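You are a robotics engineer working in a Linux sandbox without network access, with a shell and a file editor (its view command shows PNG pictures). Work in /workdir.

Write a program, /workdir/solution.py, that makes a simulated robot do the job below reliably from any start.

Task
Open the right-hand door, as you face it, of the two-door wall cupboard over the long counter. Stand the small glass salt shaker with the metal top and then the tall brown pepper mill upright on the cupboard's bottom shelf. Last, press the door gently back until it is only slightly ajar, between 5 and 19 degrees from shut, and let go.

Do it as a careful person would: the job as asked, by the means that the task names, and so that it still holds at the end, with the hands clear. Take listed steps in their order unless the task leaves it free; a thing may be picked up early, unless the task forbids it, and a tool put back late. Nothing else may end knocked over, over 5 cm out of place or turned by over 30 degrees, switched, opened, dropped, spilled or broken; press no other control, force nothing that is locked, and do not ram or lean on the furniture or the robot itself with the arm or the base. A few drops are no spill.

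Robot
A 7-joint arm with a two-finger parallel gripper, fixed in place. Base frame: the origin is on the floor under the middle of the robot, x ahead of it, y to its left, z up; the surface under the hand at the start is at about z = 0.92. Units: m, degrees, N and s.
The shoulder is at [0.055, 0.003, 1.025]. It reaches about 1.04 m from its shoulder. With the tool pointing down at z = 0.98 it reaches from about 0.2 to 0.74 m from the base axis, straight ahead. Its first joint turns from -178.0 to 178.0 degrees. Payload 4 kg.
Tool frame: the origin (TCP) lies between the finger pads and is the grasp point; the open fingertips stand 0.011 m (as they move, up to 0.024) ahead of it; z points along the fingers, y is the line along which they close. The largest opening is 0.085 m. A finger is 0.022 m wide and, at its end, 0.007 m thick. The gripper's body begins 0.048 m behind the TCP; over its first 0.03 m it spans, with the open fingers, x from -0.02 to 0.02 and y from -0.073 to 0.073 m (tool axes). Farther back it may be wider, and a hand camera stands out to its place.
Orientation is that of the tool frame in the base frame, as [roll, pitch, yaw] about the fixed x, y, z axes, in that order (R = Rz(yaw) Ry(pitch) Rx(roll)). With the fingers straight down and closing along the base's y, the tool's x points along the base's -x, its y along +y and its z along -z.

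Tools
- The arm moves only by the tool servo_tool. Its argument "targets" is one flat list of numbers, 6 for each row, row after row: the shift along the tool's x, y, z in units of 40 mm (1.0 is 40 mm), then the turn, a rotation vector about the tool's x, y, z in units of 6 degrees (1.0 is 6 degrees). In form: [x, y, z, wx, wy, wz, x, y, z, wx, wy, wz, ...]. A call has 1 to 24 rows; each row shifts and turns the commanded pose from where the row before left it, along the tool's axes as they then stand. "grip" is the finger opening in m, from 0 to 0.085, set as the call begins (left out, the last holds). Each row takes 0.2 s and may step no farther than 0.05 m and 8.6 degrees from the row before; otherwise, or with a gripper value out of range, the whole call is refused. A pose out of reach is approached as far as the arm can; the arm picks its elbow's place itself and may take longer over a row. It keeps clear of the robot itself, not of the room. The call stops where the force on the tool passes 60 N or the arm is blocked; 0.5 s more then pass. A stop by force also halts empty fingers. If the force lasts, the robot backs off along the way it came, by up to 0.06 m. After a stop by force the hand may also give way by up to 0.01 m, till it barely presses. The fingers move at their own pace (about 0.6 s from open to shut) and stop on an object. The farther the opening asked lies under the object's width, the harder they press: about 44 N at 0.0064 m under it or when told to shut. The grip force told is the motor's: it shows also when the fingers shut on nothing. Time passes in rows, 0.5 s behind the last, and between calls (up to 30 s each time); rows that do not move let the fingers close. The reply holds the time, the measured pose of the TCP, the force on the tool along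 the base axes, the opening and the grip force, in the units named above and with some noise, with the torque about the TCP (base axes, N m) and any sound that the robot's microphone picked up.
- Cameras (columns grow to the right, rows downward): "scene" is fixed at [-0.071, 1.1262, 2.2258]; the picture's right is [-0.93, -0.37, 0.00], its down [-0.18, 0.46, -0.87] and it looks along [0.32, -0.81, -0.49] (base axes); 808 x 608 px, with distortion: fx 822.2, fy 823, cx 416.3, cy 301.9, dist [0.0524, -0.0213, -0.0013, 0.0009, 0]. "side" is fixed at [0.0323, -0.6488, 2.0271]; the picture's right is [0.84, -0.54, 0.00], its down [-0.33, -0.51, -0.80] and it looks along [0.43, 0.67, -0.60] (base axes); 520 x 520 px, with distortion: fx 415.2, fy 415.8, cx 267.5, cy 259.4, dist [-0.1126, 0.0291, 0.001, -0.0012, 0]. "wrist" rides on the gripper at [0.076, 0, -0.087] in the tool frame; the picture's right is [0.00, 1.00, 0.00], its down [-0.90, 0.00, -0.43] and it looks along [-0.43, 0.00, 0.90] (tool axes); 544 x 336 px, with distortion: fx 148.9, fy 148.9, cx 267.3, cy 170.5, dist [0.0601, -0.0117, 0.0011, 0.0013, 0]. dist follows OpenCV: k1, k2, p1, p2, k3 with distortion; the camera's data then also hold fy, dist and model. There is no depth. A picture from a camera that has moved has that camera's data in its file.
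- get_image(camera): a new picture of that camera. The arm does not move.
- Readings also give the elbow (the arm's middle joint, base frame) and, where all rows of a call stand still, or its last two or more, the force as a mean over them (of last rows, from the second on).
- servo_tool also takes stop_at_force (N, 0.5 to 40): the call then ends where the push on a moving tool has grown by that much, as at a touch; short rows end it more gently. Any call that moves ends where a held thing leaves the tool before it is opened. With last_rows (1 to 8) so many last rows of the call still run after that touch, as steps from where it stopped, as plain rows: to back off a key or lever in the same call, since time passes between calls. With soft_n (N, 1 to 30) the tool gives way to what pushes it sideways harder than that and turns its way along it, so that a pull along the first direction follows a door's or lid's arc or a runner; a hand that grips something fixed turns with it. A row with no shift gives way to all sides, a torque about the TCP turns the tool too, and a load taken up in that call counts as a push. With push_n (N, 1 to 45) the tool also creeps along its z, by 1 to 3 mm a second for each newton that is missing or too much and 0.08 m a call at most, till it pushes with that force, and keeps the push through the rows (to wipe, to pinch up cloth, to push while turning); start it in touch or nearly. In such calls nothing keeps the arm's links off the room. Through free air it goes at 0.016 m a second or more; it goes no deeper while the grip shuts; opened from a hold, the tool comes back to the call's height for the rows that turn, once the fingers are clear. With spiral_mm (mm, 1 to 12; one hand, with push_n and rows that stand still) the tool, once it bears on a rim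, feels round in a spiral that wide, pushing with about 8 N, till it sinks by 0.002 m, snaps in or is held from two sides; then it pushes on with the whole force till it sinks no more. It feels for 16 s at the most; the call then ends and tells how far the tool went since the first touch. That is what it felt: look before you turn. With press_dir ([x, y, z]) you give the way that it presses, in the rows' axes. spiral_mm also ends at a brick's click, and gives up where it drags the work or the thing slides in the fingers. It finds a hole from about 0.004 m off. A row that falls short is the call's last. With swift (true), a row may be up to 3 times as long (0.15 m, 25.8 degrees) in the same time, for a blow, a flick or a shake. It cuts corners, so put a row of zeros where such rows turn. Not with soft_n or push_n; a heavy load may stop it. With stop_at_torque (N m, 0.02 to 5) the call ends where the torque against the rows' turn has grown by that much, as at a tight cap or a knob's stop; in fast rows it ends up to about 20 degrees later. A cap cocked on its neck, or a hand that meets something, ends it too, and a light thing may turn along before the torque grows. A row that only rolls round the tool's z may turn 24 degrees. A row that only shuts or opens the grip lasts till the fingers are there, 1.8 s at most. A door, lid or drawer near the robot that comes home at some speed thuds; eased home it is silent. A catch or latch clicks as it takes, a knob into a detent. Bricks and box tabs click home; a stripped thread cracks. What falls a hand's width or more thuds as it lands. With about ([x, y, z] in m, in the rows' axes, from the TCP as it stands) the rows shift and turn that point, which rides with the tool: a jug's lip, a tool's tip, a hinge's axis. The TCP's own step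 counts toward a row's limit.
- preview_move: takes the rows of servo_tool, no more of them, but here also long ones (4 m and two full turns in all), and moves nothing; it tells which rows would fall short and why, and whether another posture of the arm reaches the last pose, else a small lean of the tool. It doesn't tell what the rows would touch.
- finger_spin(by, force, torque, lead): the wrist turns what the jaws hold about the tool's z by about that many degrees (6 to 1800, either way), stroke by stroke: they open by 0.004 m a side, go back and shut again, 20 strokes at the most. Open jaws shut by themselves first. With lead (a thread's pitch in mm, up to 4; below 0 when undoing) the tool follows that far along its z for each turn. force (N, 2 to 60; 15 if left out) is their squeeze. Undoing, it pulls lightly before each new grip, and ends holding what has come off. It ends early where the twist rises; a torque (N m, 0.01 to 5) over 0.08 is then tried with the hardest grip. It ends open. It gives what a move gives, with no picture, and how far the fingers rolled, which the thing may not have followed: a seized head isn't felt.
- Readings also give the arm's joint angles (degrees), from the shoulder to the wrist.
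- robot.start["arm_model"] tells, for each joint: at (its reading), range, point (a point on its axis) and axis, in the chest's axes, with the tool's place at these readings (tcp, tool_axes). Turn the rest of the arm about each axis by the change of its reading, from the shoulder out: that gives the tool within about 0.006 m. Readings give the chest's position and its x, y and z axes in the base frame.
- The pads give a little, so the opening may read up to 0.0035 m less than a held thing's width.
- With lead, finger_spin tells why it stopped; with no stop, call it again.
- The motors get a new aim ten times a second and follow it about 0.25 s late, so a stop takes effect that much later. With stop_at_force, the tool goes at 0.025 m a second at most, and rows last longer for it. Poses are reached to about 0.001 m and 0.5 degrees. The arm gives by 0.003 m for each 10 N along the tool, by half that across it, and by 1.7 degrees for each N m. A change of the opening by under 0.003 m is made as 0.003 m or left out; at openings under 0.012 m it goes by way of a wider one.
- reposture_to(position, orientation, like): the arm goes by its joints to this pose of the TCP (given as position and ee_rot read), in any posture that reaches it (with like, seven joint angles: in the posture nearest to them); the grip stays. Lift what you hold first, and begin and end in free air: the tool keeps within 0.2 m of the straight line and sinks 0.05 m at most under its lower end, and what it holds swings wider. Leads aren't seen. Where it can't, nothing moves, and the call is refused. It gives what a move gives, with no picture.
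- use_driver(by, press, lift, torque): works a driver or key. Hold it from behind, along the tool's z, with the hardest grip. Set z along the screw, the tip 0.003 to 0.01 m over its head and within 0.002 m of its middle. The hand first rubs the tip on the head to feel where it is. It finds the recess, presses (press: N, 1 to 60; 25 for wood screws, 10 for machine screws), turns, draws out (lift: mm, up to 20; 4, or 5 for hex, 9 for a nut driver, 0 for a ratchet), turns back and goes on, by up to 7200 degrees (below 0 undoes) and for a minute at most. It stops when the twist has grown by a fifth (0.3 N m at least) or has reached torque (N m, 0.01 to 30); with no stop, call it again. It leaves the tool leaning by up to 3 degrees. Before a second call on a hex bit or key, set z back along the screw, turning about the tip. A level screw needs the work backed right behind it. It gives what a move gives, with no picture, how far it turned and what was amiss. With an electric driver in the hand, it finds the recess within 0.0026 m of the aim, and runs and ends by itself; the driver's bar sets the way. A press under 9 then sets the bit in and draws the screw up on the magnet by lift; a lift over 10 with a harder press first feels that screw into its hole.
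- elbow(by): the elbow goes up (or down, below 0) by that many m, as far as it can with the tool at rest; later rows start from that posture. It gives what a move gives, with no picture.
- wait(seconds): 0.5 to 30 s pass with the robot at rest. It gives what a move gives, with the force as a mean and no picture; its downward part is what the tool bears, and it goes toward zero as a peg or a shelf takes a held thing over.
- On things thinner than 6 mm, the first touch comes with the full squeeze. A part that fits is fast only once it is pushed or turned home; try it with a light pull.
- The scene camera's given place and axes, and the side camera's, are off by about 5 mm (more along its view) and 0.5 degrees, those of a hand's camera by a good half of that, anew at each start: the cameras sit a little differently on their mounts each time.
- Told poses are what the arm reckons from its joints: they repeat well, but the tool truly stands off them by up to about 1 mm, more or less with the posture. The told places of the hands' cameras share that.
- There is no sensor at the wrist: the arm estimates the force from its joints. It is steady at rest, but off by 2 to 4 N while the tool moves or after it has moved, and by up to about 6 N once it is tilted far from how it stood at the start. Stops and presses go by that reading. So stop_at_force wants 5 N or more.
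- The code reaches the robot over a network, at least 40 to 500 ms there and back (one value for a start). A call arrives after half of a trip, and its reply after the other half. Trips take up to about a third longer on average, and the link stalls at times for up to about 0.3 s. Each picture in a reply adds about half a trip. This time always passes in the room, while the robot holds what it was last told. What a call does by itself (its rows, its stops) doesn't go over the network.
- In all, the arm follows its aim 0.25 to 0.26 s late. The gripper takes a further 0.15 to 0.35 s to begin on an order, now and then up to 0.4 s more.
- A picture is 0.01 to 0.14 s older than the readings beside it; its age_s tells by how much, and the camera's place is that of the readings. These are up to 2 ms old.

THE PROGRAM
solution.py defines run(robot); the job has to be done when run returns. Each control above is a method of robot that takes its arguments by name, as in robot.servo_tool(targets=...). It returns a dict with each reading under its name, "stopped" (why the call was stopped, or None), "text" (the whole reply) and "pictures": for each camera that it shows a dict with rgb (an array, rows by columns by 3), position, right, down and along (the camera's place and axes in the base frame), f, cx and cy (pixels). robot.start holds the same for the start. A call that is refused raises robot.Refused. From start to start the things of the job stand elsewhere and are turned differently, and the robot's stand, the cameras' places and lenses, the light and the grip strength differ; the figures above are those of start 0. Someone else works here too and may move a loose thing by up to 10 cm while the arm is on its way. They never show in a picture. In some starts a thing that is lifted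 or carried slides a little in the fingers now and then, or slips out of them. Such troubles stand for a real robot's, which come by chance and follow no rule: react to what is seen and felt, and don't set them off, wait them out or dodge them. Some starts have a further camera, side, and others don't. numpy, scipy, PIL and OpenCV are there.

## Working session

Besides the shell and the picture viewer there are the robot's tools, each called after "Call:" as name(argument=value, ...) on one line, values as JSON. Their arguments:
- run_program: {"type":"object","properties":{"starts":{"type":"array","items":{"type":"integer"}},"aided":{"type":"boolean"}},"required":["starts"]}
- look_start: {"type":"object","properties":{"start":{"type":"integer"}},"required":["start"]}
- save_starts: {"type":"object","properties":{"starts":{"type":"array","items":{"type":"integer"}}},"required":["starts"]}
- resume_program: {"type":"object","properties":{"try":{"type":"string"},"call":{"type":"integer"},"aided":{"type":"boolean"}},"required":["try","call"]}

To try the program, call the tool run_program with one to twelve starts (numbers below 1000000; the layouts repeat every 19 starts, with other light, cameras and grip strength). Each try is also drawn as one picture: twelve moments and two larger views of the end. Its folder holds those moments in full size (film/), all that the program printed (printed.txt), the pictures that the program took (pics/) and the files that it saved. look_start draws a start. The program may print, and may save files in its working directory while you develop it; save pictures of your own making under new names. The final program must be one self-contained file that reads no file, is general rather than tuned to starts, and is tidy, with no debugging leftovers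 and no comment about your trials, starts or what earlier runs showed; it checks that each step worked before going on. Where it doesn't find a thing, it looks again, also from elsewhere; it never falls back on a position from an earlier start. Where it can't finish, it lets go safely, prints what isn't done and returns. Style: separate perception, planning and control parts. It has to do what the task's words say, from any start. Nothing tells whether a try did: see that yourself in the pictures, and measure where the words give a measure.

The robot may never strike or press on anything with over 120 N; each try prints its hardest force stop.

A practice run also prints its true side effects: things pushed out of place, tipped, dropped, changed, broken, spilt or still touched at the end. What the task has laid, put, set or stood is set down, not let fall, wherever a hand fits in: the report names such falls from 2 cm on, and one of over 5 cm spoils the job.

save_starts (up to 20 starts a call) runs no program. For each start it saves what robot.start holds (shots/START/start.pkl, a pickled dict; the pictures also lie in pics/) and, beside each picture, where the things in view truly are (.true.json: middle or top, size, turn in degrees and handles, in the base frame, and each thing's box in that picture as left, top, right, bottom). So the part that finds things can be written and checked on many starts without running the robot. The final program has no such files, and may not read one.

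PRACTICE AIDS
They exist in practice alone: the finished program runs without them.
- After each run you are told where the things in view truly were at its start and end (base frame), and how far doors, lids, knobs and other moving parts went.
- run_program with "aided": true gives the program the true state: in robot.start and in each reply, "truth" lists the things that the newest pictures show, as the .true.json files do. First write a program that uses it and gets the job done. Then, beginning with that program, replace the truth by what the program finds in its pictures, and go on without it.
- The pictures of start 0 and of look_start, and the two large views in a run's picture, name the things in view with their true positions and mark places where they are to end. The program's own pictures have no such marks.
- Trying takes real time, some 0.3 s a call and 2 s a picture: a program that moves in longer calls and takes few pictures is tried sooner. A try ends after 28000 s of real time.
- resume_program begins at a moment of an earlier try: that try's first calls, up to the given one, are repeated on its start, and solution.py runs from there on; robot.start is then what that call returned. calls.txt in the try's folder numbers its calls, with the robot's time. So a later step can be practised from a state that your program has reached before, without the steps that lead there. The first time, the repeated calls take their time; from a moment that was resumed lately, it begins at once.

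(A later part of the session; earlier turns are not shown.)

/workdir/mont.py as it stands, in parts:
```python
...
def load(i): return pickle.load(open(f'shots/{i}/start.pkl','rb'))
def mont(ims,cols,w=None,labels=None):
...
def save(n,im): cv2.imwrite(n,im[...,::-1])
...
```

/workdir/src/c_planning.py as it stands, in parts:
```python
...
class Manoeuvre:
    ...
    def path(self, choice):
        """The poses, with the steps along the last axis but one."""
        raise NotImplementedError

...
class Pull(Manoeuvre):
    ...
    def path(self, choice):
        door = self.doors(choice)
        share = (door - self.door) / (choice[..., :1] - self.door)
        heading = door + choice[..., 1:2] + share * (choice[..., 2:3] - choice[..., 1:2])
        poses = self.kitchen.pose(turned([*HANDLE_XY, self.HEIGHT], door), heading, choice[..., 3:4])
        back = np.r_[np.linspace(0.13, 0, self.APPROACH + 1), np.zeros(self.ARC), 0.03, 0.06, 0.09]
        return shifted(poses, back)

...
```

```bash
cd /workdir && cat src/d_control.py aid_job.py && cat runs/006_start0/printed.txt && ls runs/006_start0 && cat cam.py mont.py
```

```text
# ======================================================================================
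# Control
# ======================================================================================

class Driver:
    """Moves the arm and keeps its latest readings."""

    def __init__(self, robot, arm):
        self.robot, self.arm = robot, arm
        self.reading = robot.start
        self.aim = self.measured()

    def measured(self):
        """The TCP and the tool's axes as they read now."""
        turn = Rotation.from_euler("xyz", self.reading["ee_rot"], degrees=True)
        return np.array(self.reading["position"]), turn.as_matrix()

    @property
    def posture(self):
        return np.radians(self.reading["joint angles"])

    @property
    def gap(self):
        return self.reading["finger_gap"]

    @property
    def force(self):
        return np.array(self.reading["force"])

    def picture(self, camera):
        return self.robot.get_image(camera=camera)["pictures"][camera]

    def grip(self, gap):
        self.reading = self.robot.servo_tool(targets=[0.0] * 18, grip=float(gap))

    def rest(self):
        self.reading = self.robot.wait(seconds=0.5)

    def follow(self, poses, stride=0.015, **options):
        """Run the tool straight from pose to pose. Tells whether it got to the last one."""
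        aims = self._aims(np.atleast_2d(poses), stride)
        for k in range(0, len(aims), 24):
            rows = []
            for tcp, tool in aims[k:k + 24]:
                turn = Rotation.from_matrix(self.aim[1].T @ tool).as_rotvec()
                rows += [*((tcp - self.aim[0]) @ self.aim[1] / 0.04), *(turn / (6 * DEG))]
                self.aim = tcp, tool
            self.reading = self.robot.servo_tool(targets=[float(v) for v in rows], **options)
            if self.reading["stopped"] or np.linalg.norm(self.measured()[0] - self.aim[0]) > 0.012:
                self.aim = self.measured()
                return False
        return True

    def _aims(self, poses, stride):
        aims = [self.aim]
        for end, tool in zip(poses[:, :3], pose_axes(poses)):
            begin, before = aims[-1]
            turn = Rotation.from_matrix(before.T @ tool).as_rotvec()
            count = int(max(np.linalg.norm(end - begin) / stride, np.linalg.norm(turn) / (4 * DEG))) + 1
            aims += [(begin + share * (end - begin), before @ Rotation.from_rotvec(share * turn).as_matrix())
                     for share in np.arange(1, count + 1) / count]
        return aims[1:]

    def hop(self, posture):
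        """Go by the joints to a posture near by. Tells whether the arm got there."""
        tcp, tool, _, _ = self.arm.forward(posture)
        with warnings.catch_warnings():
            warnings.simplefilter("ignore")     # a level hand is at the gimbal lock of these angles
            orientation = Rotation.from_matrix(tool).as_euler("xyz", degrees=True)
        try:
            self.reading = self.robot.reposture_to(position=tcp.tolist(), orientation=orientation.tolist(),
                                                   like=np.degrees(posture).tolist())
        except self.robot.Refused:
            return False
        self.aim = self.measured()
        return not self.reading["stopped"] and np.abs(self.posture - posture).max() < 20 * DEG

    def hops(self, way):
        """The way in pieces so short that the tool neither strays nor sinks much in one."""
        pieces, ahead = [way[0]], list(way[1:])
        while ahead:
            tcp = self.arm.forward(np.linspace(pieces[-1], ahead[0], 12))[0]
            strays = np.linalg.norm(tcp - np.linspace(tcp[0], tcp[-1], 12), axis=1).max() > 0.08
            sinks = tcp[:, 2].min() < min(tcp[0, 2], tcp[-1, 2]) - 0.02
            if strays or sinks or np.abs(ahead[0] - pieces[-1]).max() > 70 * DEG:
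                ahead.insert(0, (pieces[-1] + ahead[0]) / 2)
            else:
                pieces.append(ahead.pop(0))
        return pieces[1:]

import pickle,time
np.set_printoptions(precision=4,suppress=True,linewidth=200)
class Spy:
    def __init__(s,r): s.r=r; s.start=r.start; s.Refused=r.Refused; s.log=[]; s.pics=[]; s.truth={}; s.tr(r.start); s.last=r.start; s.tag=''
    def tr(s,o):
        for x in o.get('truth') or []: s.truth[x['name']]=x
    def __getattr__(s,n):
        def f(**kw):
            try: o=getattr(s.r,n)(**kw)
            except s.Refused as e: print('  REFUSED',n,e); raise
            s.tr(o); oo={k:v for k,v in o.items() if k!='pictures'}; s.log.append((n,kw,oo))
            if n=='get_image':
                p=dict(o['pictures'][kw['camera']]); p['rgb']=cv2.imencode('.png',p['rgb'])[1]
                s.pics.append(dict(cam=kw['camera'],pic=p,tag=s.tag,truth=dict(s.truth),seen=[x['name'] for x in o.get('truth') or []],reading={k:v for k,v in s.last.items() if k not in('pictures','truth')},call=len(s.log)))
            else:
                s.last=o; extra=[k+':'+str(o[k]) for k in o if k not in s.start and k not in('joints allow a turn about the tool\'s z of','truth')]
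                print('  %d %s t%.0f'%(len(s.log),n[:5],o['t']),o['position'],'F',o['force'],'g',o['finger_gap'],o['finger_force'],np.round(o['joint angles']).astype(int),('dq %.0f'%np.abs(np.array(o['joint angles'])-kw['like']).max()) if 'like' in kw else '',o['stopped'] or '',*extra)
            return o
        return f
def run(robot):
    spy=Spy(robot)
    try: job(spy)
    finally: pickle.dump(dict(log=spy.log,pics=spy.pics),open('dump.pkl','wb'))
def job(spy):
    arm=Arm(spy.start); pl=Planner(arm); dr=Driver(spy,arm)
    d=spy.truth['right pantry cupboard door']; piv=np.array(d['pivot']); h=np.array(d['handles'][0])-piv
    K=Kitchen(piv[0],piv[1],np.radians(round(np.degrees(np.arctan2(h[1],h[0])-np.arctan2(0.362,-0.038)))))
    foot=lambda it: np.array(spy.truth[it.name]['centre'][:2]+[spy.truth[it.name]['foot_top_z'][0]])
    room=Room(K,0.,{it:foot(it) for it in(SALT,PEPPER)})
    def look(tag,*cams):
        spy.tag=tag
        for c in cams or['wrist']: dr.picture(c)
        print(tag,'door',spy.truth['right pantry cupboard door']['now'],[(spy.truth[i.name]['centre'],spy.truth[i.name]['tilt']) for i in(SALT,PEPPER)])
    def go(m,room,hand,opts=None):
        opts=opts or pl.options(m,room,dr.posture); barred=[]
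        for _ in range(4):
            o,way=pl.route(room,hand,dr.posture,opts,barred); print('go',type(m).__name__,o.cost,o.choice,len(way))
            for q in dr.hops(way):
                if not dr.hop(q):
                    barred.append(q)
                    if hand.item and dr.gap<0.02: look('lost','wrist','scene'); raise Trouble('lost')
                    break
            else: return o
        raise Trouble('go')
    m=Pull(room,(70*DEG,100*DEG)); o=go(m,room,Hand()); P=m.path(o.choice); look('handle_far')
    dr.follow(P[:3],grip=m.GAP); look('handle_near'); dr.follow(P[3:5]); dr.grip(0)
    for k in range(5,25,5): dr.follow(P[k:k+5])
    dr.grip(m.RELEASE_GAP); dr.follow(P[25:]); look('opened','wrist','scene'); room=replace(room,door=o.choice[0]); print('pred',np.degrees(o.last))
    for it in (SALT,PEPPER):
        lane=(0.215,0.32) if it is SALT else (0.09,0.32)
        for tries in range(3):
            room=room.with_item(it,foot(it)); best=[]
            for dip in it.dips:
                m=Pick(it,room.feet[it],dip); po=pl.options(Place(room,m.hand,lane),room.without(it),dr.posture)
                if po:
                    op=pl.options(m,room,dr.posture)
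                    if op: best.append((op[0].cost+po[0].cost,m,op))
            print([(b[0],b[1].dip) for b in best]); _,m,op=min(best,key=lambda b:b[0])
            dr.grip(FULL_GAP); o=go(m,room,Hand(),op); look('pick_far '+it.name,'wrist','scene')
            if np.linalg.norm(foot(it)-m.foot)>0.005: print('MOVED'); continue
            P=m.path(o.choice); dr.follow(P[:m.NEAR+1]); look('pick_near '+it.name)
            if np.linalg.norm(foot(it)-m.foot)>0.005: print('MOVED2'); dr.follow(P[:m.NEAR][::-1]); continue
            break
        dr.follow(P[m.NEAR+1:m.GRIP+1],0.01); look('pick_at '+it.name); dr.grip(0); look('gripped '+it.name)
        dr.follow(P[m.GRIP+1:]); look('lifted '+it.name); print('pred',np.degrees(o.last))
        room=room.without(it); m2=Place(room,m.hand,lane); o=go(m2,room,m.hand); look('carried '+it.name,'wrist','scene'); P=m2.path(o.choice)
        dr.follow(P[:m2.OVER+1],0.01); look('over '+it.name); dr.rest()
        dr.follow(shifted(P[m2.DOWN],up=-0.008),0.001,stop_at_force=6); dr.rest(); look('down '+it.name)
        dr.grip(m2.gap); dr.follow(P[m2.DOWN+1:],0.01); look('placed '+it.name,'wrist','scene'); room=room.with_item(it,m2.foot(o.choice)); print('want',room.feet[it],'pred',np.degrees(o.last))
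    dr.grip(0); m=Press(room,12*DEG); o=go(m,room,Hand(0.)); P=m.path(o.choice); look('press_far')
    for k in range(0,23,6): dr.follow(P[k:min(k+6,23)],0.008); look('pressing %.1f'%np.degrees(m.doors(o.choice)[min(k+6,23)-1]))
    dr.follow(P[23:]); spy.wait(seconds=5); look('end','wrist','scene')
go Pull 1.554760221343698 [ 1.6307  0.1395 -0.8533 -0.5446] 2
  1 repos t6 [0.4795, -0.1309, 1.1082] F [-0.9, 0.2, -0.2] g 0.0851 0.1 [-126  -18  -90   95  -20   64 -100] dq 3 
  2 repos t8 [0.5952, -0.1418, 1.1738] F [-2.9, 0.0, -3.3] g 0.0851 0.1 [-129   -8 -106  100  -13   29  -65] dq 7 
  3 repos t11 [0.6488, -0.073, 1.3393] F [-3.9, 0.2, -2.5] g 0.0851 0.1 [-134    2 -126  104   -5   -6  -31] dq 7 
  4 repos t13 [0.551, 0.0455, 1.55] F [-3.8, 1.5, -2.3] g 0.0851 0.1 [-140   12 -147  109    6  -40    1] dq 8 
handle_far door 0.0 [([0.493, -0.118, 0.964], 0), ([0.324, -0.163, 1.01], 0)]
  6 servo t15 [0.616, 0.055, 1.5506] F [-5.4, 1.6, -3.2] g 0.0499 0.0 [-137    1 -138  101   11  -42  -11]  
handle_near door 0.0 [([0.493, -0.118, 0.964], 0), ([0.324, -0.163, 1.01], 0)]
  8 servo t17 [0.6804, 0.0641, 1.5503] F [-4.3, 0.4, -3.8] g 0.0499 0.0 [-144  -10 -138   92   12  -43  -22]  
  9 servo t19 [0.6805, 0.0632, 1.5501] F [-3.5, -2.6, -3.8] g 0.0115 44.0 [-144   -9 -138   92   12  -43  -22]   mean force:[-4.16, -1.78, -3.56]
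  10 servo t22 [0.5409, 0.0188, 1.55] F [-2.0, -0.9, -3.5] g 0.0115 42.9 [-141   14 -135  108   35  -44  -30]  
  11 servo t24 [0.43, -0.0769, 1.5499] F [-1.7, 0.9, -4.0] g 0.0115 43.5 [-133   36 -124  108   75  -41  -56]  
  12 servo t28 [0.3656, -0.2096, 1.5498] F [-0.7, 1.9, -6.8] g 0.0113 43.2 [-126   47 -107   89  108  -58  -86]  
  13 servo t30 [0.3593, -0.3577, 1.5501] F [-2.4, 2.5, -9.9] g 0.0115 43.6 [-103   55  -90   50  122  -81 -110]  
  14 servo t33 [0.359, -0.3578, 1.5488] F [-3.7, 0.1, -3.2] g 0.032 0.0 [-103   55  -90   49  122  -81 -109]   mean force:[-3.39, 1.32, -3.59]
  15 servo t36 [0.2932, -0.4209, 1.5518] F [-2.8, 0.6, -1.6] g 0.032 0.1 [ -98   58  -86   28  123  -94 -123]  
opened door 93.4 [([0.493, -0.118, 0.964], 0), ([0.324, -0.163, 1.01], 0)]
pred [ -99.2696   57.1696  -80.2439   29.4863  117.5556  -94.7575 -121.4533]
[(np.float64(3.887768515936384), 0.13962634015954636)]
  18 servo t43 [0.2951, -0.4202, 1.5516] F [-2.8, 1.2, -2.5] g 0.0851 0.0 [ -98   58  -86   28  123  -94 -123]   mean force:[-3.0, 0.67, -2.25]
go Pick 1.1368601246312653 [1.1868] 3
  19 repos t45 [0.36, -0.4305, 1.4529] F [-1.8, 0.0, -2.6] g 0.0851 0.0 [ -98   61  -78   36  127  -95 -114] dq 2 
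  20 repos t48 [0.448, -0.2288, 1.0281] F [-0.8, 0.4, -0.9] g 0.0851 0.1 [-86  66 -52  75 153 -92 -64] dq 3 
pick_far salt shaker door 93.4 [([0.493, -0.118, 0.964], 0), ([0.324, -0.163, 1.01], 0)]
  23 servo t50 [0.4703, -0.174, 0.9829] F [-1.5, 0.2, -1.6] g 0.0851 0.0 [-83  67 -51  84 152 -81 -58]  
pick_near salt shaker door 93.4 [([0.493, -0.118, 0.964], 0), ([0.324, -0.163, 1.01], 0)]
  25 servo t52 [0.4935, -0.1178, 0.978] F [-1.3, -0.2, -2.7] g 0.0851 0.0 [-80  67 -52  92 149 -72 -56]  
pick_at salt shaker door 93.4 [([0.493, -0.118, 0.964], 0), ([0.324, -0.163, 1.01], 0)]
  27 servo t55 [0.4932, -0.1182, 0.9783] F [-1.3, -0.8, -3.1] g 0.0368 43.6 [-80  67 -52  92 149 -72 -56]   mean force:[-1.22, -0.57, -2.95]
gripped salt shaker door 93.4 [([0.493, -0.118, 0.964], 0), ([0.324, -0.163, 1.01], 0)]
  29 servo t57 [0.493, -0.1191, 1.0986] F [-1.4, 0.2, -3.8] g 0.0368 42.9 [-82  55 -58  88 144 -79 -66]  
lifted salt shaker door 93.4 [([0.493, -0.119, 1.084], 0), ([0.324, -0.163, 1.01], 0)]
pred [-83.5493  57.2356 -61.7336  88.4843 146.6599 -76.9068 -68.5742]
go Place 2.7567020964013125 [0.0805 0.32   0.2219] 5
  31 repos t60 [0.5, -0.0961, 1.1702] F [-0.8, 2.5, -3.7] g 0.0368 43.8 [-83  45 -54  94 128 -80 -61] dq 3 
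  32 repos t63 [0.624, -0.0617, 1.2143] F [-1.4, -0.1, -5.0] g 0.0368 43.4 [-55  23 -29  84 122 -67 -90] dq 3 
  33 repos t66 [0.6671, -0.0209, 1.4769] F [-1.1, 1.2, -5.2] g 0.0368 43.8 [ -22    6   -4   62  135  -50 -135] dq 4 
  34 repos t67 [0.6475, -0.0116, 1.5584] F [-3.0, 1.6, -5.4] g 0.0368 43.8 [ -12    4    4   56  139  -47 -145] dq 2 
carried salt shaker door 93.4 [([0.647, -0.011, 1.544], 0), ([0.324, -0.163, 1.01], 0)]
  37 servo t72 [0.7978, 0.0214, 1.5466] F [-2.3, 0.9, -5.2] g 0.0368 43.9 [  -3   26    9   27  147  -49 -158]  
over salt shaker door 93.4 [([0.798, 0.022, 1.533], 0), ([0.324, -0.163, 1.01], 0)]
  39 wait t74 [0.7985, 0.0217, 1.5467] F [-2.0, 0.5, -4.6] g 0.0368 44.0 [  -3   27    9   26  147  -49 -158]   mean force:[-2.03, 0.42, -4.61]
  40 servo t77 [0.7972, 0.0213, 1.5361] F [-2.8, 2.9, -1.5] g 0.0368 43.9 [  -3   25    9   32  146  -46 -155]  stopped in row 15: the force on the tool changed by as much as was asked; the commanded pose now lies on the row's line, as far along as the tool got stopped in row 15:the force on the tool changed by as much as was asked; the commanded pose now lies on the row's line, as far along as the tool got
  41 wait t78 [0.7978, 0.0214, 1.5359] F [-2.4, 2.1, -1.7] g 0.0368 44.0 [  -3   25    9   32  146  -46 -155]   mean force:[-2.61, 2.38, -1.62]
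down salt shaker door 93.4 [([0.798, 0.022, 1.522], 0), ([0.324, -0.163, 1.01], 0)]
  43 servo t80 [0.7978, 0.0214, 1.5359] F [-2.3, 2.4, -2.0] g 0.06 0.0 [  -3   25    9   32  146  -46 -155]   mean force:[-2.35, 2.3, -1.82]
  44 servo t84 [0.6484, -0.0115, 1.5562] F [-2.2, -0.3, -4.6] g 0.06 0.1 [  -7    4    9   57  139  -47 -145]  
placed salt shaker door 93.4 [([0.798, 0.022, 1.522], 0), ([0.324, -0.163, 1.01], 0)]
want [0.7985 0.022  1.478 ] pred [ -11.329     3.3597    4.6868   57.2962  138.8247  -46.3758 -144.8379]
[(np.float64(6.686435599160203), 0.13962634015954636), (np.float64(2.8886589932029723), 0.03490658503988659), (np.float64(2.4139738534634465), -0.05235987755982989)]
  47 servo t90 [0.6484, -0.0115, 1.5565] F [-1.9, -0.3, -5.2] g 0.0851 0.0 [  -7    4    9   57  139  -47 -145]   mean force:[-1.89, -0.38, -5.09]
go Pick 0.6117957971761376 [0.6837] 3
  48 repos t94 [0.3034, -0.1958, 1.4434] F [0.7, -0.1, -3.5] g 0.0851 0.0 [ -2 -21  68  86 117 -93 -95] dq 23 
go Pick 0.6117957971761376 [0.6837] 2
  49 repos t96 [0.2122, -0.2816, 1.2851] F [-2.8, 0.8, -1.2] g 0.0851 0.0 [ 20 -43  93  98 136 -88 -76] dq 0 
  50 repos t98 [0.2313, -0.2385, 1.0549] F [-3.0, 0.3, -3.2] g 0.0851 0.0 [ 42 -66 118 110 154 -82 -56] dq 0 
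pick_far pepper mill door 93.4 [([0.798, 0.022, 1.522], 0), ([0.324, -0.163, 1.01], 0)]
  53 servo t100 [0.277, -0.2008, 1.0096] F [-3.3, 0.2, -2.4] g 0.0851 0.1 [ 46 -70 121 118 155 -70 -50]  
pick_near pepper mill door 93.4 [([0.798, 0.022, 1.522], 0), ([0.324, -0.163, 1.01], 0)]
  55 servo t102 [0.3237, -0.1632, 1.0053] F [-1.5, -0.4, -3.6] g 0.0851 0.0 [ 51 -72 120 125 151 -58 -46]  
pick_at pepper mill door 93.4 [([0.798, 0.022, 1.522], 0), ([0.324, -0.163, 1.01], 0)]
  57 servo t104 [0.3232, -0.1633, 1.0051] F [-2.5, 0.5, -3.9] g 0.0483 41.4 [ 51 -72 120 125 151 -58 -46]   mean force:[-2.13, 0.46, -3.85]
gripped pepper mill door 93.4 [([0.798, 0.022, 1.522], 0), ([0.324, -0.162, 1.01], 0)]
  59 servo t107 [0.3238, -0.1627, 1.1251] F [-0.5, 1.5, -5.3] g 0.0483 41.2 [ 46 -57 106 124 140 -66 -56]  
lifted pepper mill door 93.4 [([0.798, 0.022, 1.522], 0), ([0.325, -0.162, 1.13], 0)]
pred [ 45.6953 -57.5777 105.3728 123.5103 140.0342 -65.7403 -56.3771]
go Place 2.1680537690365584 [0.1007 0.2018 0.0116] 3
  61 repos t110 [0.4059, -0.1689, 1.3642] F [-0.8, 1.4, -6.3] g 0.0483 41.2 [ 35 -28  78  95 126 -73 -78] dq 1 
  62 repos t114 [0.6483, -0.0981, 1.5813] F [-4.1, 0.6, -4.9] g 0.0483 41.0 [  22    0   43   68  130  -29 -134] dq 6 
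carried pepper mill door 93.4 [([0.798, 0.022, 1.522], 0), ([0.649, -0.098, 1.586], 0)]
  65 servo t119 [0.8182, -0.0971, 1.5721] F [-3.5, 1.1, -4.7] g 0.0483 41.2 [   4   28   42   36  114  -36 -143]  
over pepper mill door 93.4 [([0.798, 0.022, 1.522], 0), ([0.819, -0.097, 1.577], 1)]
  67 wait t120 [0.818, -0.097, 1.5719] F [-3.4, 0.8, -4.8] g 0.0483 41.4 [   4   28   42   36  114  -36 -143]   mean force:[-3.51, 0.86, -4.8]
  68 servo t124 [0.8173, -0.097, 1.563] F [-3.6, 1.6, -2.0] g 0.0483 40.9 [   5   27   42   40  113  -34 -140]  stopped in row 14: the force on the tool changed by as much as was asked; the commanded pose now lies on the row's line, as far along as the tool got stopped in row 14:the force on the tool changed by as much as was asked; the commanded pose now lies on the row's line, as far along as the tool got
  69 wait t125 [0.8173, -0.097, 1.563] F [-3.3, 1.8, -2.5] g 0.0483 41.1 [   5   26   41   40  113  -34 -140]   mean force:[-3.36, 1.61, -2.44]
down pepper mill door 93.4 [([0.798, 0.022, 1.522], 0), ([0.818, -0.097, 1.568], 0)]
  71 servo t126 [0.8185, -0.0967, 1.563] F [-3.6, 2.0, -2.8] g 0.066 0.1 [   5   27   42   40  113  -34 -140]   mean force:[-3.55, 1.91, -2.8]
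  72 servo t131 [0.6487, -0.0986, 1.5792] F [-1.5, 1.2, -3.6] g 0.066 0.1 [  19    0   40   68  129  -28 -134]  
placed pepper mill door 93.4 [([0.798, 0.022, 1.522], 0), ([0.819, -0.096, 1.568], 0)]
want [ 0.8187 -0.0962  1.478 ] pred [  19.9089   -0.4221   40.1138   68.3785  130.2651  -27.8078 -134.6145]
  75 servo t133 [0.6486, -0.0988, 1.5794] F [-1.6, 1.0, -3.6] g 0.0 34.9 [  19    0   40   68  129  -29 -134]   mean force:[-1.54, 1.07, -3.58]
go Press 1.0093213461903106 [ 0.2887 -0.1461  0.0922 -0.9917] 4
  76 repos t137 [0.3545, -0.0966, 1.7725] F [-4.4, 1.0, -2.6] g 0.0 35.1 [  49  -27   58   54  118  -55 -130] dq 2 
  REFUSED reposture_to it found no way there; nothing moved
go Press 1.0093213461903106 [ 0.2887 -0.1461  0.0922 -0.9917] 4
  REFUSED reposture_to it found no way there; nothing moved
go Press 1.0093213461903106 [ 0.2887 -0.1461  0.0922 -0.9917] 4
  77 repos t139 [0.2845, -0.2128, 1.8287] F [-4.2, 0.4, -3.1] g 0.0 35.6 [  55  -32   69   47  107  -54 -136] dq 2 
  78 repos t141 [0.3254, -0.4154, 1.638] F [-4.2, -0.1, -0.8] g 0.0 35.7 [  90  -60   88   37  103  -82 -130] dq 0 
  79 repos t143 [0.436, -0.4076, 1.4782] F [-3.5, -2.3, 1.1] g 0.0 35.5 [ 106  -73   95   34  103  -98 -126] dq 1 
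press_far door 93.4 [([0.798, 0.022, 1.522], 0), ([0.819, -0.096, 1.568], 0)]
  81 servo t148 [0.4292, -0.2768, 1.4783] F [-3.2, -1.3, -1.5] g 0.0 35.3 [ 91 -66  93  78  99 -86 -88]  
pressing 81.2 door 80.9 [([0.798, 0.022, 1.522], 0), ([0.819, -0.096, 1.568], 0)]
  83 servo t152 [0.4641, -0.1594, 1.4776] F [-2.8, -0.5, -1.8] g 0.0 34.9 [ 88 -59  89 104  83 -73 -46]  
pressing 56.8 door 56.7 [([0.798, 0.022, 1.522], 0), ([0.819, -0.096, 1.568], 0)]
  85 servo t156 [0.5454, -0.068, 1.4775] F [-4.1, -0.5, -1.6] g 0.0 35.6 [102 -50  92 112  56 -72  -6]  
pressing 32.4 door 32.3 [([0.798, 0.022, 1.522], 0), ([0.819, -0.096, 1.568], 0)]
  87 servo t160 [0.6364, -0.0234, 1.4772] F [-5.3, -0.3, -1.6] g 0.0 35.7 [122 -48 101 105  40 -76  19]  
pressing 12.0 door 12.0 [([0.798, 0.022, 1.522], 0), ([0.819, -0.096, 1.568], 0)]
  89 servo t162 [0.5536, -0.0398, 1.478] F [-3.4, 0.6, -1.0] g 0.0 35.1 [108 -43  93 119  38 -80  18]  
  90 wait t167 [0.554, -0.04, 1.4779] F [-3.6, 0.6, -1.1] g 0.0 34.9 [108 -44  93 118  38 -81  18]   mean force:[-3.48, 0.53, -1.07]
end door 12.0 [([0.798, 0.022, 1.522], 0), ([0.819, -0.096, 1.568], 0)]
calls.txt
dump.pkl
film
film.png
pics
printed.txt
solution.py
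import numpy as np, cv2, json, glob, pickle
from mont import load, mont, save
def proj(c,X):
    X=np.asarray(X,float); d=X-c['position']; z=d@c['along']; x=d@c['right']/z; y=d@c['down']/z
    k1,k2,p1,p2,k3=c['dist']; r2=x*x+y*y; g=1+k1*r2+k2*r2**2+k3*r2**3
    u=c['f']*(x*g+2*p1*x*y+p2*(r2+2*x*x))+c['cx']; v=c['fy']*(y*g+p1*(r2+2*y*y)+2*p2*x*y)+c['cy']
    bad=(z<0.01)|(r2>((c['rgb'].shape[1]**2+c['rgb'].shape[0]**2)/4/c['f']**2*1.25))
    return np.where(bad[...,None],np.nan,np.stack([u,v],-1))
def ray(c,uv):
    K=np.array([[c['f'],0,c['cx']],[0,c['fy'],c['cy']],[0,0,1]])
    n=cv2.undistortPointsIter(np.array(uv,float).reshape(-1,1,2),K,np.array(c['dist'],float),None,None,(3,50,1e-9))[:,0]
    d=n[:,:1]*c['right']+n[:,1:]*c['down']+c['along']; d/=np.linalg.norm(d,axis=1)[:,None]
    return d if np.ndim(uv)>1 else d[0]
def tri(obs):
    A=np.zeros((3,3));b=np.zeros(3)
    for c,uv in obs:
        d=ray(c,uv); M=np.eye(3)-np.outer(d,d); A+=M; b+=M@c['position']
    X=np.linalg.solve(A,b); return X,[np.linalg.norm(proj(c,X)-uv) for c,uv in obs]
def truth(i):
    T={}
    for f in glob.glob(f'shots/{i}/pics/*.true.json'):
        for t in json.load(open(f))['things']: T[t['name']]=t
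    return T
def kframe(d):
    piv=np.array(d['pivot']); h=np.array(d['handles'][0])-piv
    yaw=np.arctan2(h[1],h[0])-np.arctan2(0.362,-0.038)-np.radians(d['now']); yaw=np.radians(np.round(np.degrees(yaw)/5)*5) if d['now']==0 else yaw
    return np.array([piv[0],piv[1],yaw])
def k2b(K,X):
    X=np.asarray(X,float);c,s=np.cos(K[2]),np.sin(K[2])
    return np.stack([K[0]+c*X[...,0]-s*X[...,1],K[1]+s*X[...,0]+c*X[...,1],X[...,2]],-1)
def b2k(K,X):
    X=np.asarray(X,float);c,s=np.cos(K[2]),np.sin(K[2]);x=X[...,0]-K[0];y=X[...,1]-K[1]
    return np.stack([c*x+s*y,-s*x+c*y,X[...,2]],-1)
def warp(c,X):
    uv=np.nan_to_num(proj(c,X),nan=-10).astype(np.float32)
    return cv2.remap(c['rgb'],uv[...,0],uv[...,1],cv2.INTER_CUBIC)
def line(im,c,a,b,col=(0,255,0),s=1):
    uv=proj(c,np.linspace(a,b,20)); uv=uv[np.isfinite(uv[:,0])]
    if len(uv)>1: cv2.polylines(im,[((uv*s+(s-1)/2)*16).astype(np.int32)],False,col,1,cv2.LINE_AA,4)
def box(im,c,lo,hi,f=lambda x:x,col=(0,255,0),s=1):
    import itertools
    V=np.array(list(itertools.product(*zip(lo,hi))))
    for i in range(8):
        for j in range(i):
            if (V[i]!=V[j]).sum()==1: line(im,c,f(V[i]),f(V[j]),col,s)
def grid(im,xs,ys,step=0.1,col=(255,255,0)):
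    im=im.copy()
    for v in np.arange(np.ceil(min(xs)/step),np.floor(max(xs)/step)+1)*step:
        i=int(np.argmin(abs(xs-v))); im[:12,i]=col; im[::10,i]=col; cv2.putText(im,'%.2f'%v,(i+2,22),0,0.38,col,1)
    for v in np.arange(np.ceil(min(ys)/step),np.floor(max(ys)/step)+1)*step:
        i=int(np.argmin(abs(ys-v))); im[i,:12]=col; im[i,::10]=col; cv2.putText(im,'%.2f'%v,(2,i-2),0,0.38,col,1)
    return im
import pickle, sys, numpy as np, cv2
def load(i): return pickle.load(open(f'shots/{i}/start.pkl','rb'))
def mont(ims,cols,w=None,labels=None):
    out=[]
    for k,im in enumerate(ims):
        if w: im=cv2.resize(im,(w,int(im.shape[0]*w/im.shape[1])),interpolation=cv2.INTER_AREA if w<im.shape[1] else cv2.INTER_CUBIC)
        im=im.copy()
        if labels: cv2.putText(im,str(labels[k]),(5,22),0,0.7,(255,255,0),2)
        out.append(im)
    H=max(i.shape[0] for i in out);W=max(i.shape[1] for i in out)
    rows=(len(out)+cols-1)//cols
    M=np.zeros((H*rows,W*cols,3),np.uint8)
    for k,im in enumerate(out): M[k//cols*H:k//cols*H+im.shape[0],k%cols*W:k%cols*W+im.shape[1]]=im
    return M
def save(n,im): cv2.imwrite(n,im[...,::-1])
if __name__=='__main__':
    ids=[0,1,2,4,5,6,7,8,9,10,11,12,13,14,15,16,17,18,19]
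    save('v/sceneA.png',mont([load(i)['pictures']['scene']['rgb'] for i in ids[:9]],3,600,ids[:9]))
    save('v/sceneB.png',mont([load(i)['pictures']['scene']['rgb'] for i in ids[9:18]],3,600,ids[9:18]))
    save('v/wrist.png',mont([load(i)['pictures']['wrist']['rgb'] for i in ids[:18]],4,450,ids))
```

View /workdir/runs/006_start0/film.png

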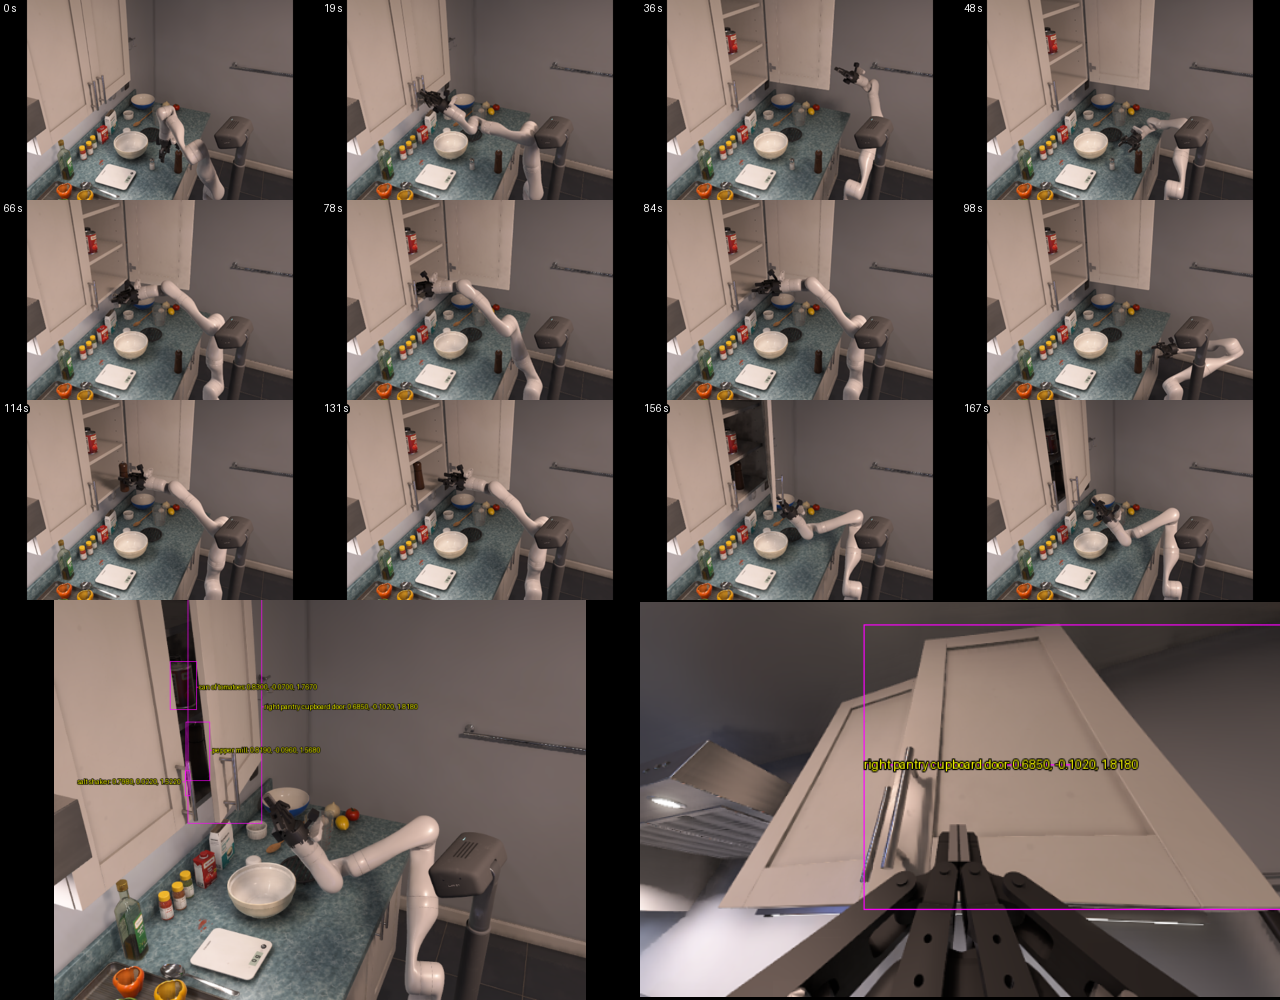

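```bash
cd /workdir && cat > dv.py <<'EOF'
import pickle,sys,numpy as np,cv2
from mont import mont,save
def dump(p):
    D=pickle.load(open(p+'/dump.pkl','rb'))
    for x in D['pics']:
        x['pic']['rgb']=cv2.imdecode(x['pic']['rgb'],1)
    return D
if __name__=='__main__':
    D=dump(sys.argv[1]); W=[x for x in D['pics'] if x['cam']=='wrist']
    print(len(W),[x['tag'] for x in W])
    for k in range(0,len(W),9):
        save('v/w%d.png'%(k//9),mont([x['pic']['rgb'] for x in W[k:k+9]],3,None,[x['tag'] for x in W[k:k+9]]))
EOF
python dv.py runs/006_start0; python - <<'EOF'
import sys; sys.path.insert(0,'/workdir')
import os; os.chdir('/workdir')
from dv import *
D=dump('runs/006_start0'); x=D['pics'][5]; print({k:v for k,v in x['pic'].items() if k!='rgb'}); 
import json; print(json.dumps(x['truth'],indent=0)[:3500].replace('\n',' '))
EOF
```

```text
27 ['handle_far', 'handle_near', 'opened', 'pick_far salt shaker', 'pick_near salt shaker', 'pick_at salt shaker', 'gripped salt shaker', 'lifted salt shaker', 'carried salt shaker', 'over salt shaker', 'down salt shaker', 'placed salt shaker', 'pick_far pepper mill', 'pick_near pepper mill', 'pick_at pepper mill', 'gripped pepper mill', 'lifted pepper mill', 'carried pepper mill', 'over pepper mill', 'down pepper mill', 'placed pepper mill', 'press_far', 'pressing 81.2', 'pressing 56.8', 'pressing 32.4', 'pressing 12.0', 'end']
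{'position': array([-0.071 ,  1.1262,  2.2258]), 'right': array([-0.9283, -0.3718,  0.    ]), 'down': array([-0.1825,  0.4557, -0.8712]), 'along': array([ 0.3239, -0.8087, -0.4909]), 'f': 822.2, 'cx': 416.3, 'cy': 301.9, 'fy': 823.0, 'dist': array([ 0.0524, -0.0213, -0.0013,  0.0009,  0.    ]), 'model': 'radial', 'age_s': 0.046}
{ "right pantry cupboard door": { "name": "right pantry cupboard door", "centre": [ 0.519, -0.302, 1.818 ], "handles": [ [ 0.359, -0.358, 1.57 ] ], "moves": "turns", "axis": [ 0.0, 0.0, 1.0 ], "pivot": [ 0.718, -0.298, 1.82 ], "now": 93.4, "shut_open": [ 0.0, 108.0 ] }, "salt shaker": { "name": "salt shaker", "centre": [ 0.493, -0.118, 0.964 ], "size": [ 0.042, 0.042, 0.088 ], "yaw": -49.0, "tilt": 0, "foot_top_z": [ 0.92, 1.008 ] }, "pepper mill": { "name": "pepper mill", "centre": [ 0.324, -0.163, 1.01 ], "size": [ 0.056, 0.056, 0.18 ], "yaw": -75.0, "tilt": 0, "foot_top_z": [ 0.92, 1.1 ] }, "kitchen scale tare button": { "name": "kitchen scale tare button", "centre": [ 0.591, -0.013, 0.939 ], "handles": [ [ 0.591, -0.013, 0.941 ] ], "moves": "slides", "axis": [ 0.0, 0.0, -1.0 ], "now": -0.0, "shut_open": [ 0.0, 0.002 ] }, "kitchen scale": { "name": "kitchen scale", "centre": [ 0.675, 0.045, 0.929 ], "size": [ 0.17, 0.22, 0.018 ], "yaw": -88.0, "tilt": 0, "foot_top_z": [ 0.92, 0.938 ] }, "stoneware mixing bowl": { "name": "stoneware mixing bowl", "centre": [ 0.69, -0.2, 0.977 ], "size": [ 0.24, 0.236, 0.115 ], "yaw": -90.0, "tilt": 0, "foot_top_z": [ 0.92, 1.035 ] }, "trivet": { "name": "trivet", "centre": [ 0.65, -0.45, 0.929 ], "size": [ 0.18, 0.18, 0.018 ], "yaw": -82.0, "tilt": 0, "foot_top_z": [ 0.92, 0.938 ] }, "dial": { "name": "dial", "centre": [ 0.825, -0.38, 0.968 ], "moves": "turns", "axis": [ 0.0, 0.0, -1.0 ], "pivot": [ 0.825, -0.38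, 0.959 ], "now": 0.0, "shut_open": [ 0.0, 355.0 ] }, "lid": { "name": "lid", "centre": [ 0.965, 0.15, 1.201 ], "size": [ 0.033, 0.033, 0.02 ], "yaw": -80.0, "tilt": 0, "foot_top_z": [ 1.191, 1.211 ] }, "kitchen timer": { "name": "kitchen timer", "centre": [ 0.825, -0.38, 0.937 ], "size": [ 0.062, 0.062, 0.034 ], "yaw": -105.0, "tilt": 0, "foot_top_z": [ 0.92, 0.954 ] }, "tomato puree carton": { "name": "tomato puree carton", "centre": [ 0.96, -0.252, 0.986 ], "size": [ 0.075, 0.047, 0.133 ], "yaw": -98.0, "tilt": 0, "foot_top_z": [ 0.92, 1.053 ] }, "spice jar": { "name": "spice jar", "centre": [ 0.968, -0.092, 0.97 ], "size": [ 0.043, 0.043, 0.1 ], "yaw": -86.0, "tilt": 0, "foot_top_z": [ 0.92, 1.02 ] }, "serving spoon": { "name": "serving spoon", "centre": [ 0.71, 0.178, 0.931 ], "size": [ 0.268, 0.057, 0.021 ], "yaw": 2.0, "tilt": 0, "foot_top_z": [ 0.92, 0.942 ], "handles": [ [ 0.673, 0.177, 0.93 ] ] }, "left pantry cupboard door": { "name": "left pantry cupboard door", "centre": [ 0.727, 0.299, 1.818 ], "handles": [ [ 0.68, 0.137, 1.57 ] ], "moves": "turns", "axis": [ 0.0, 0.0, -1.0 ], "pivot": [ 0.718, 0.499, 1.82 ], "now": 0.0, "shut_open": [ 0.0, 108.0 ] } }
```

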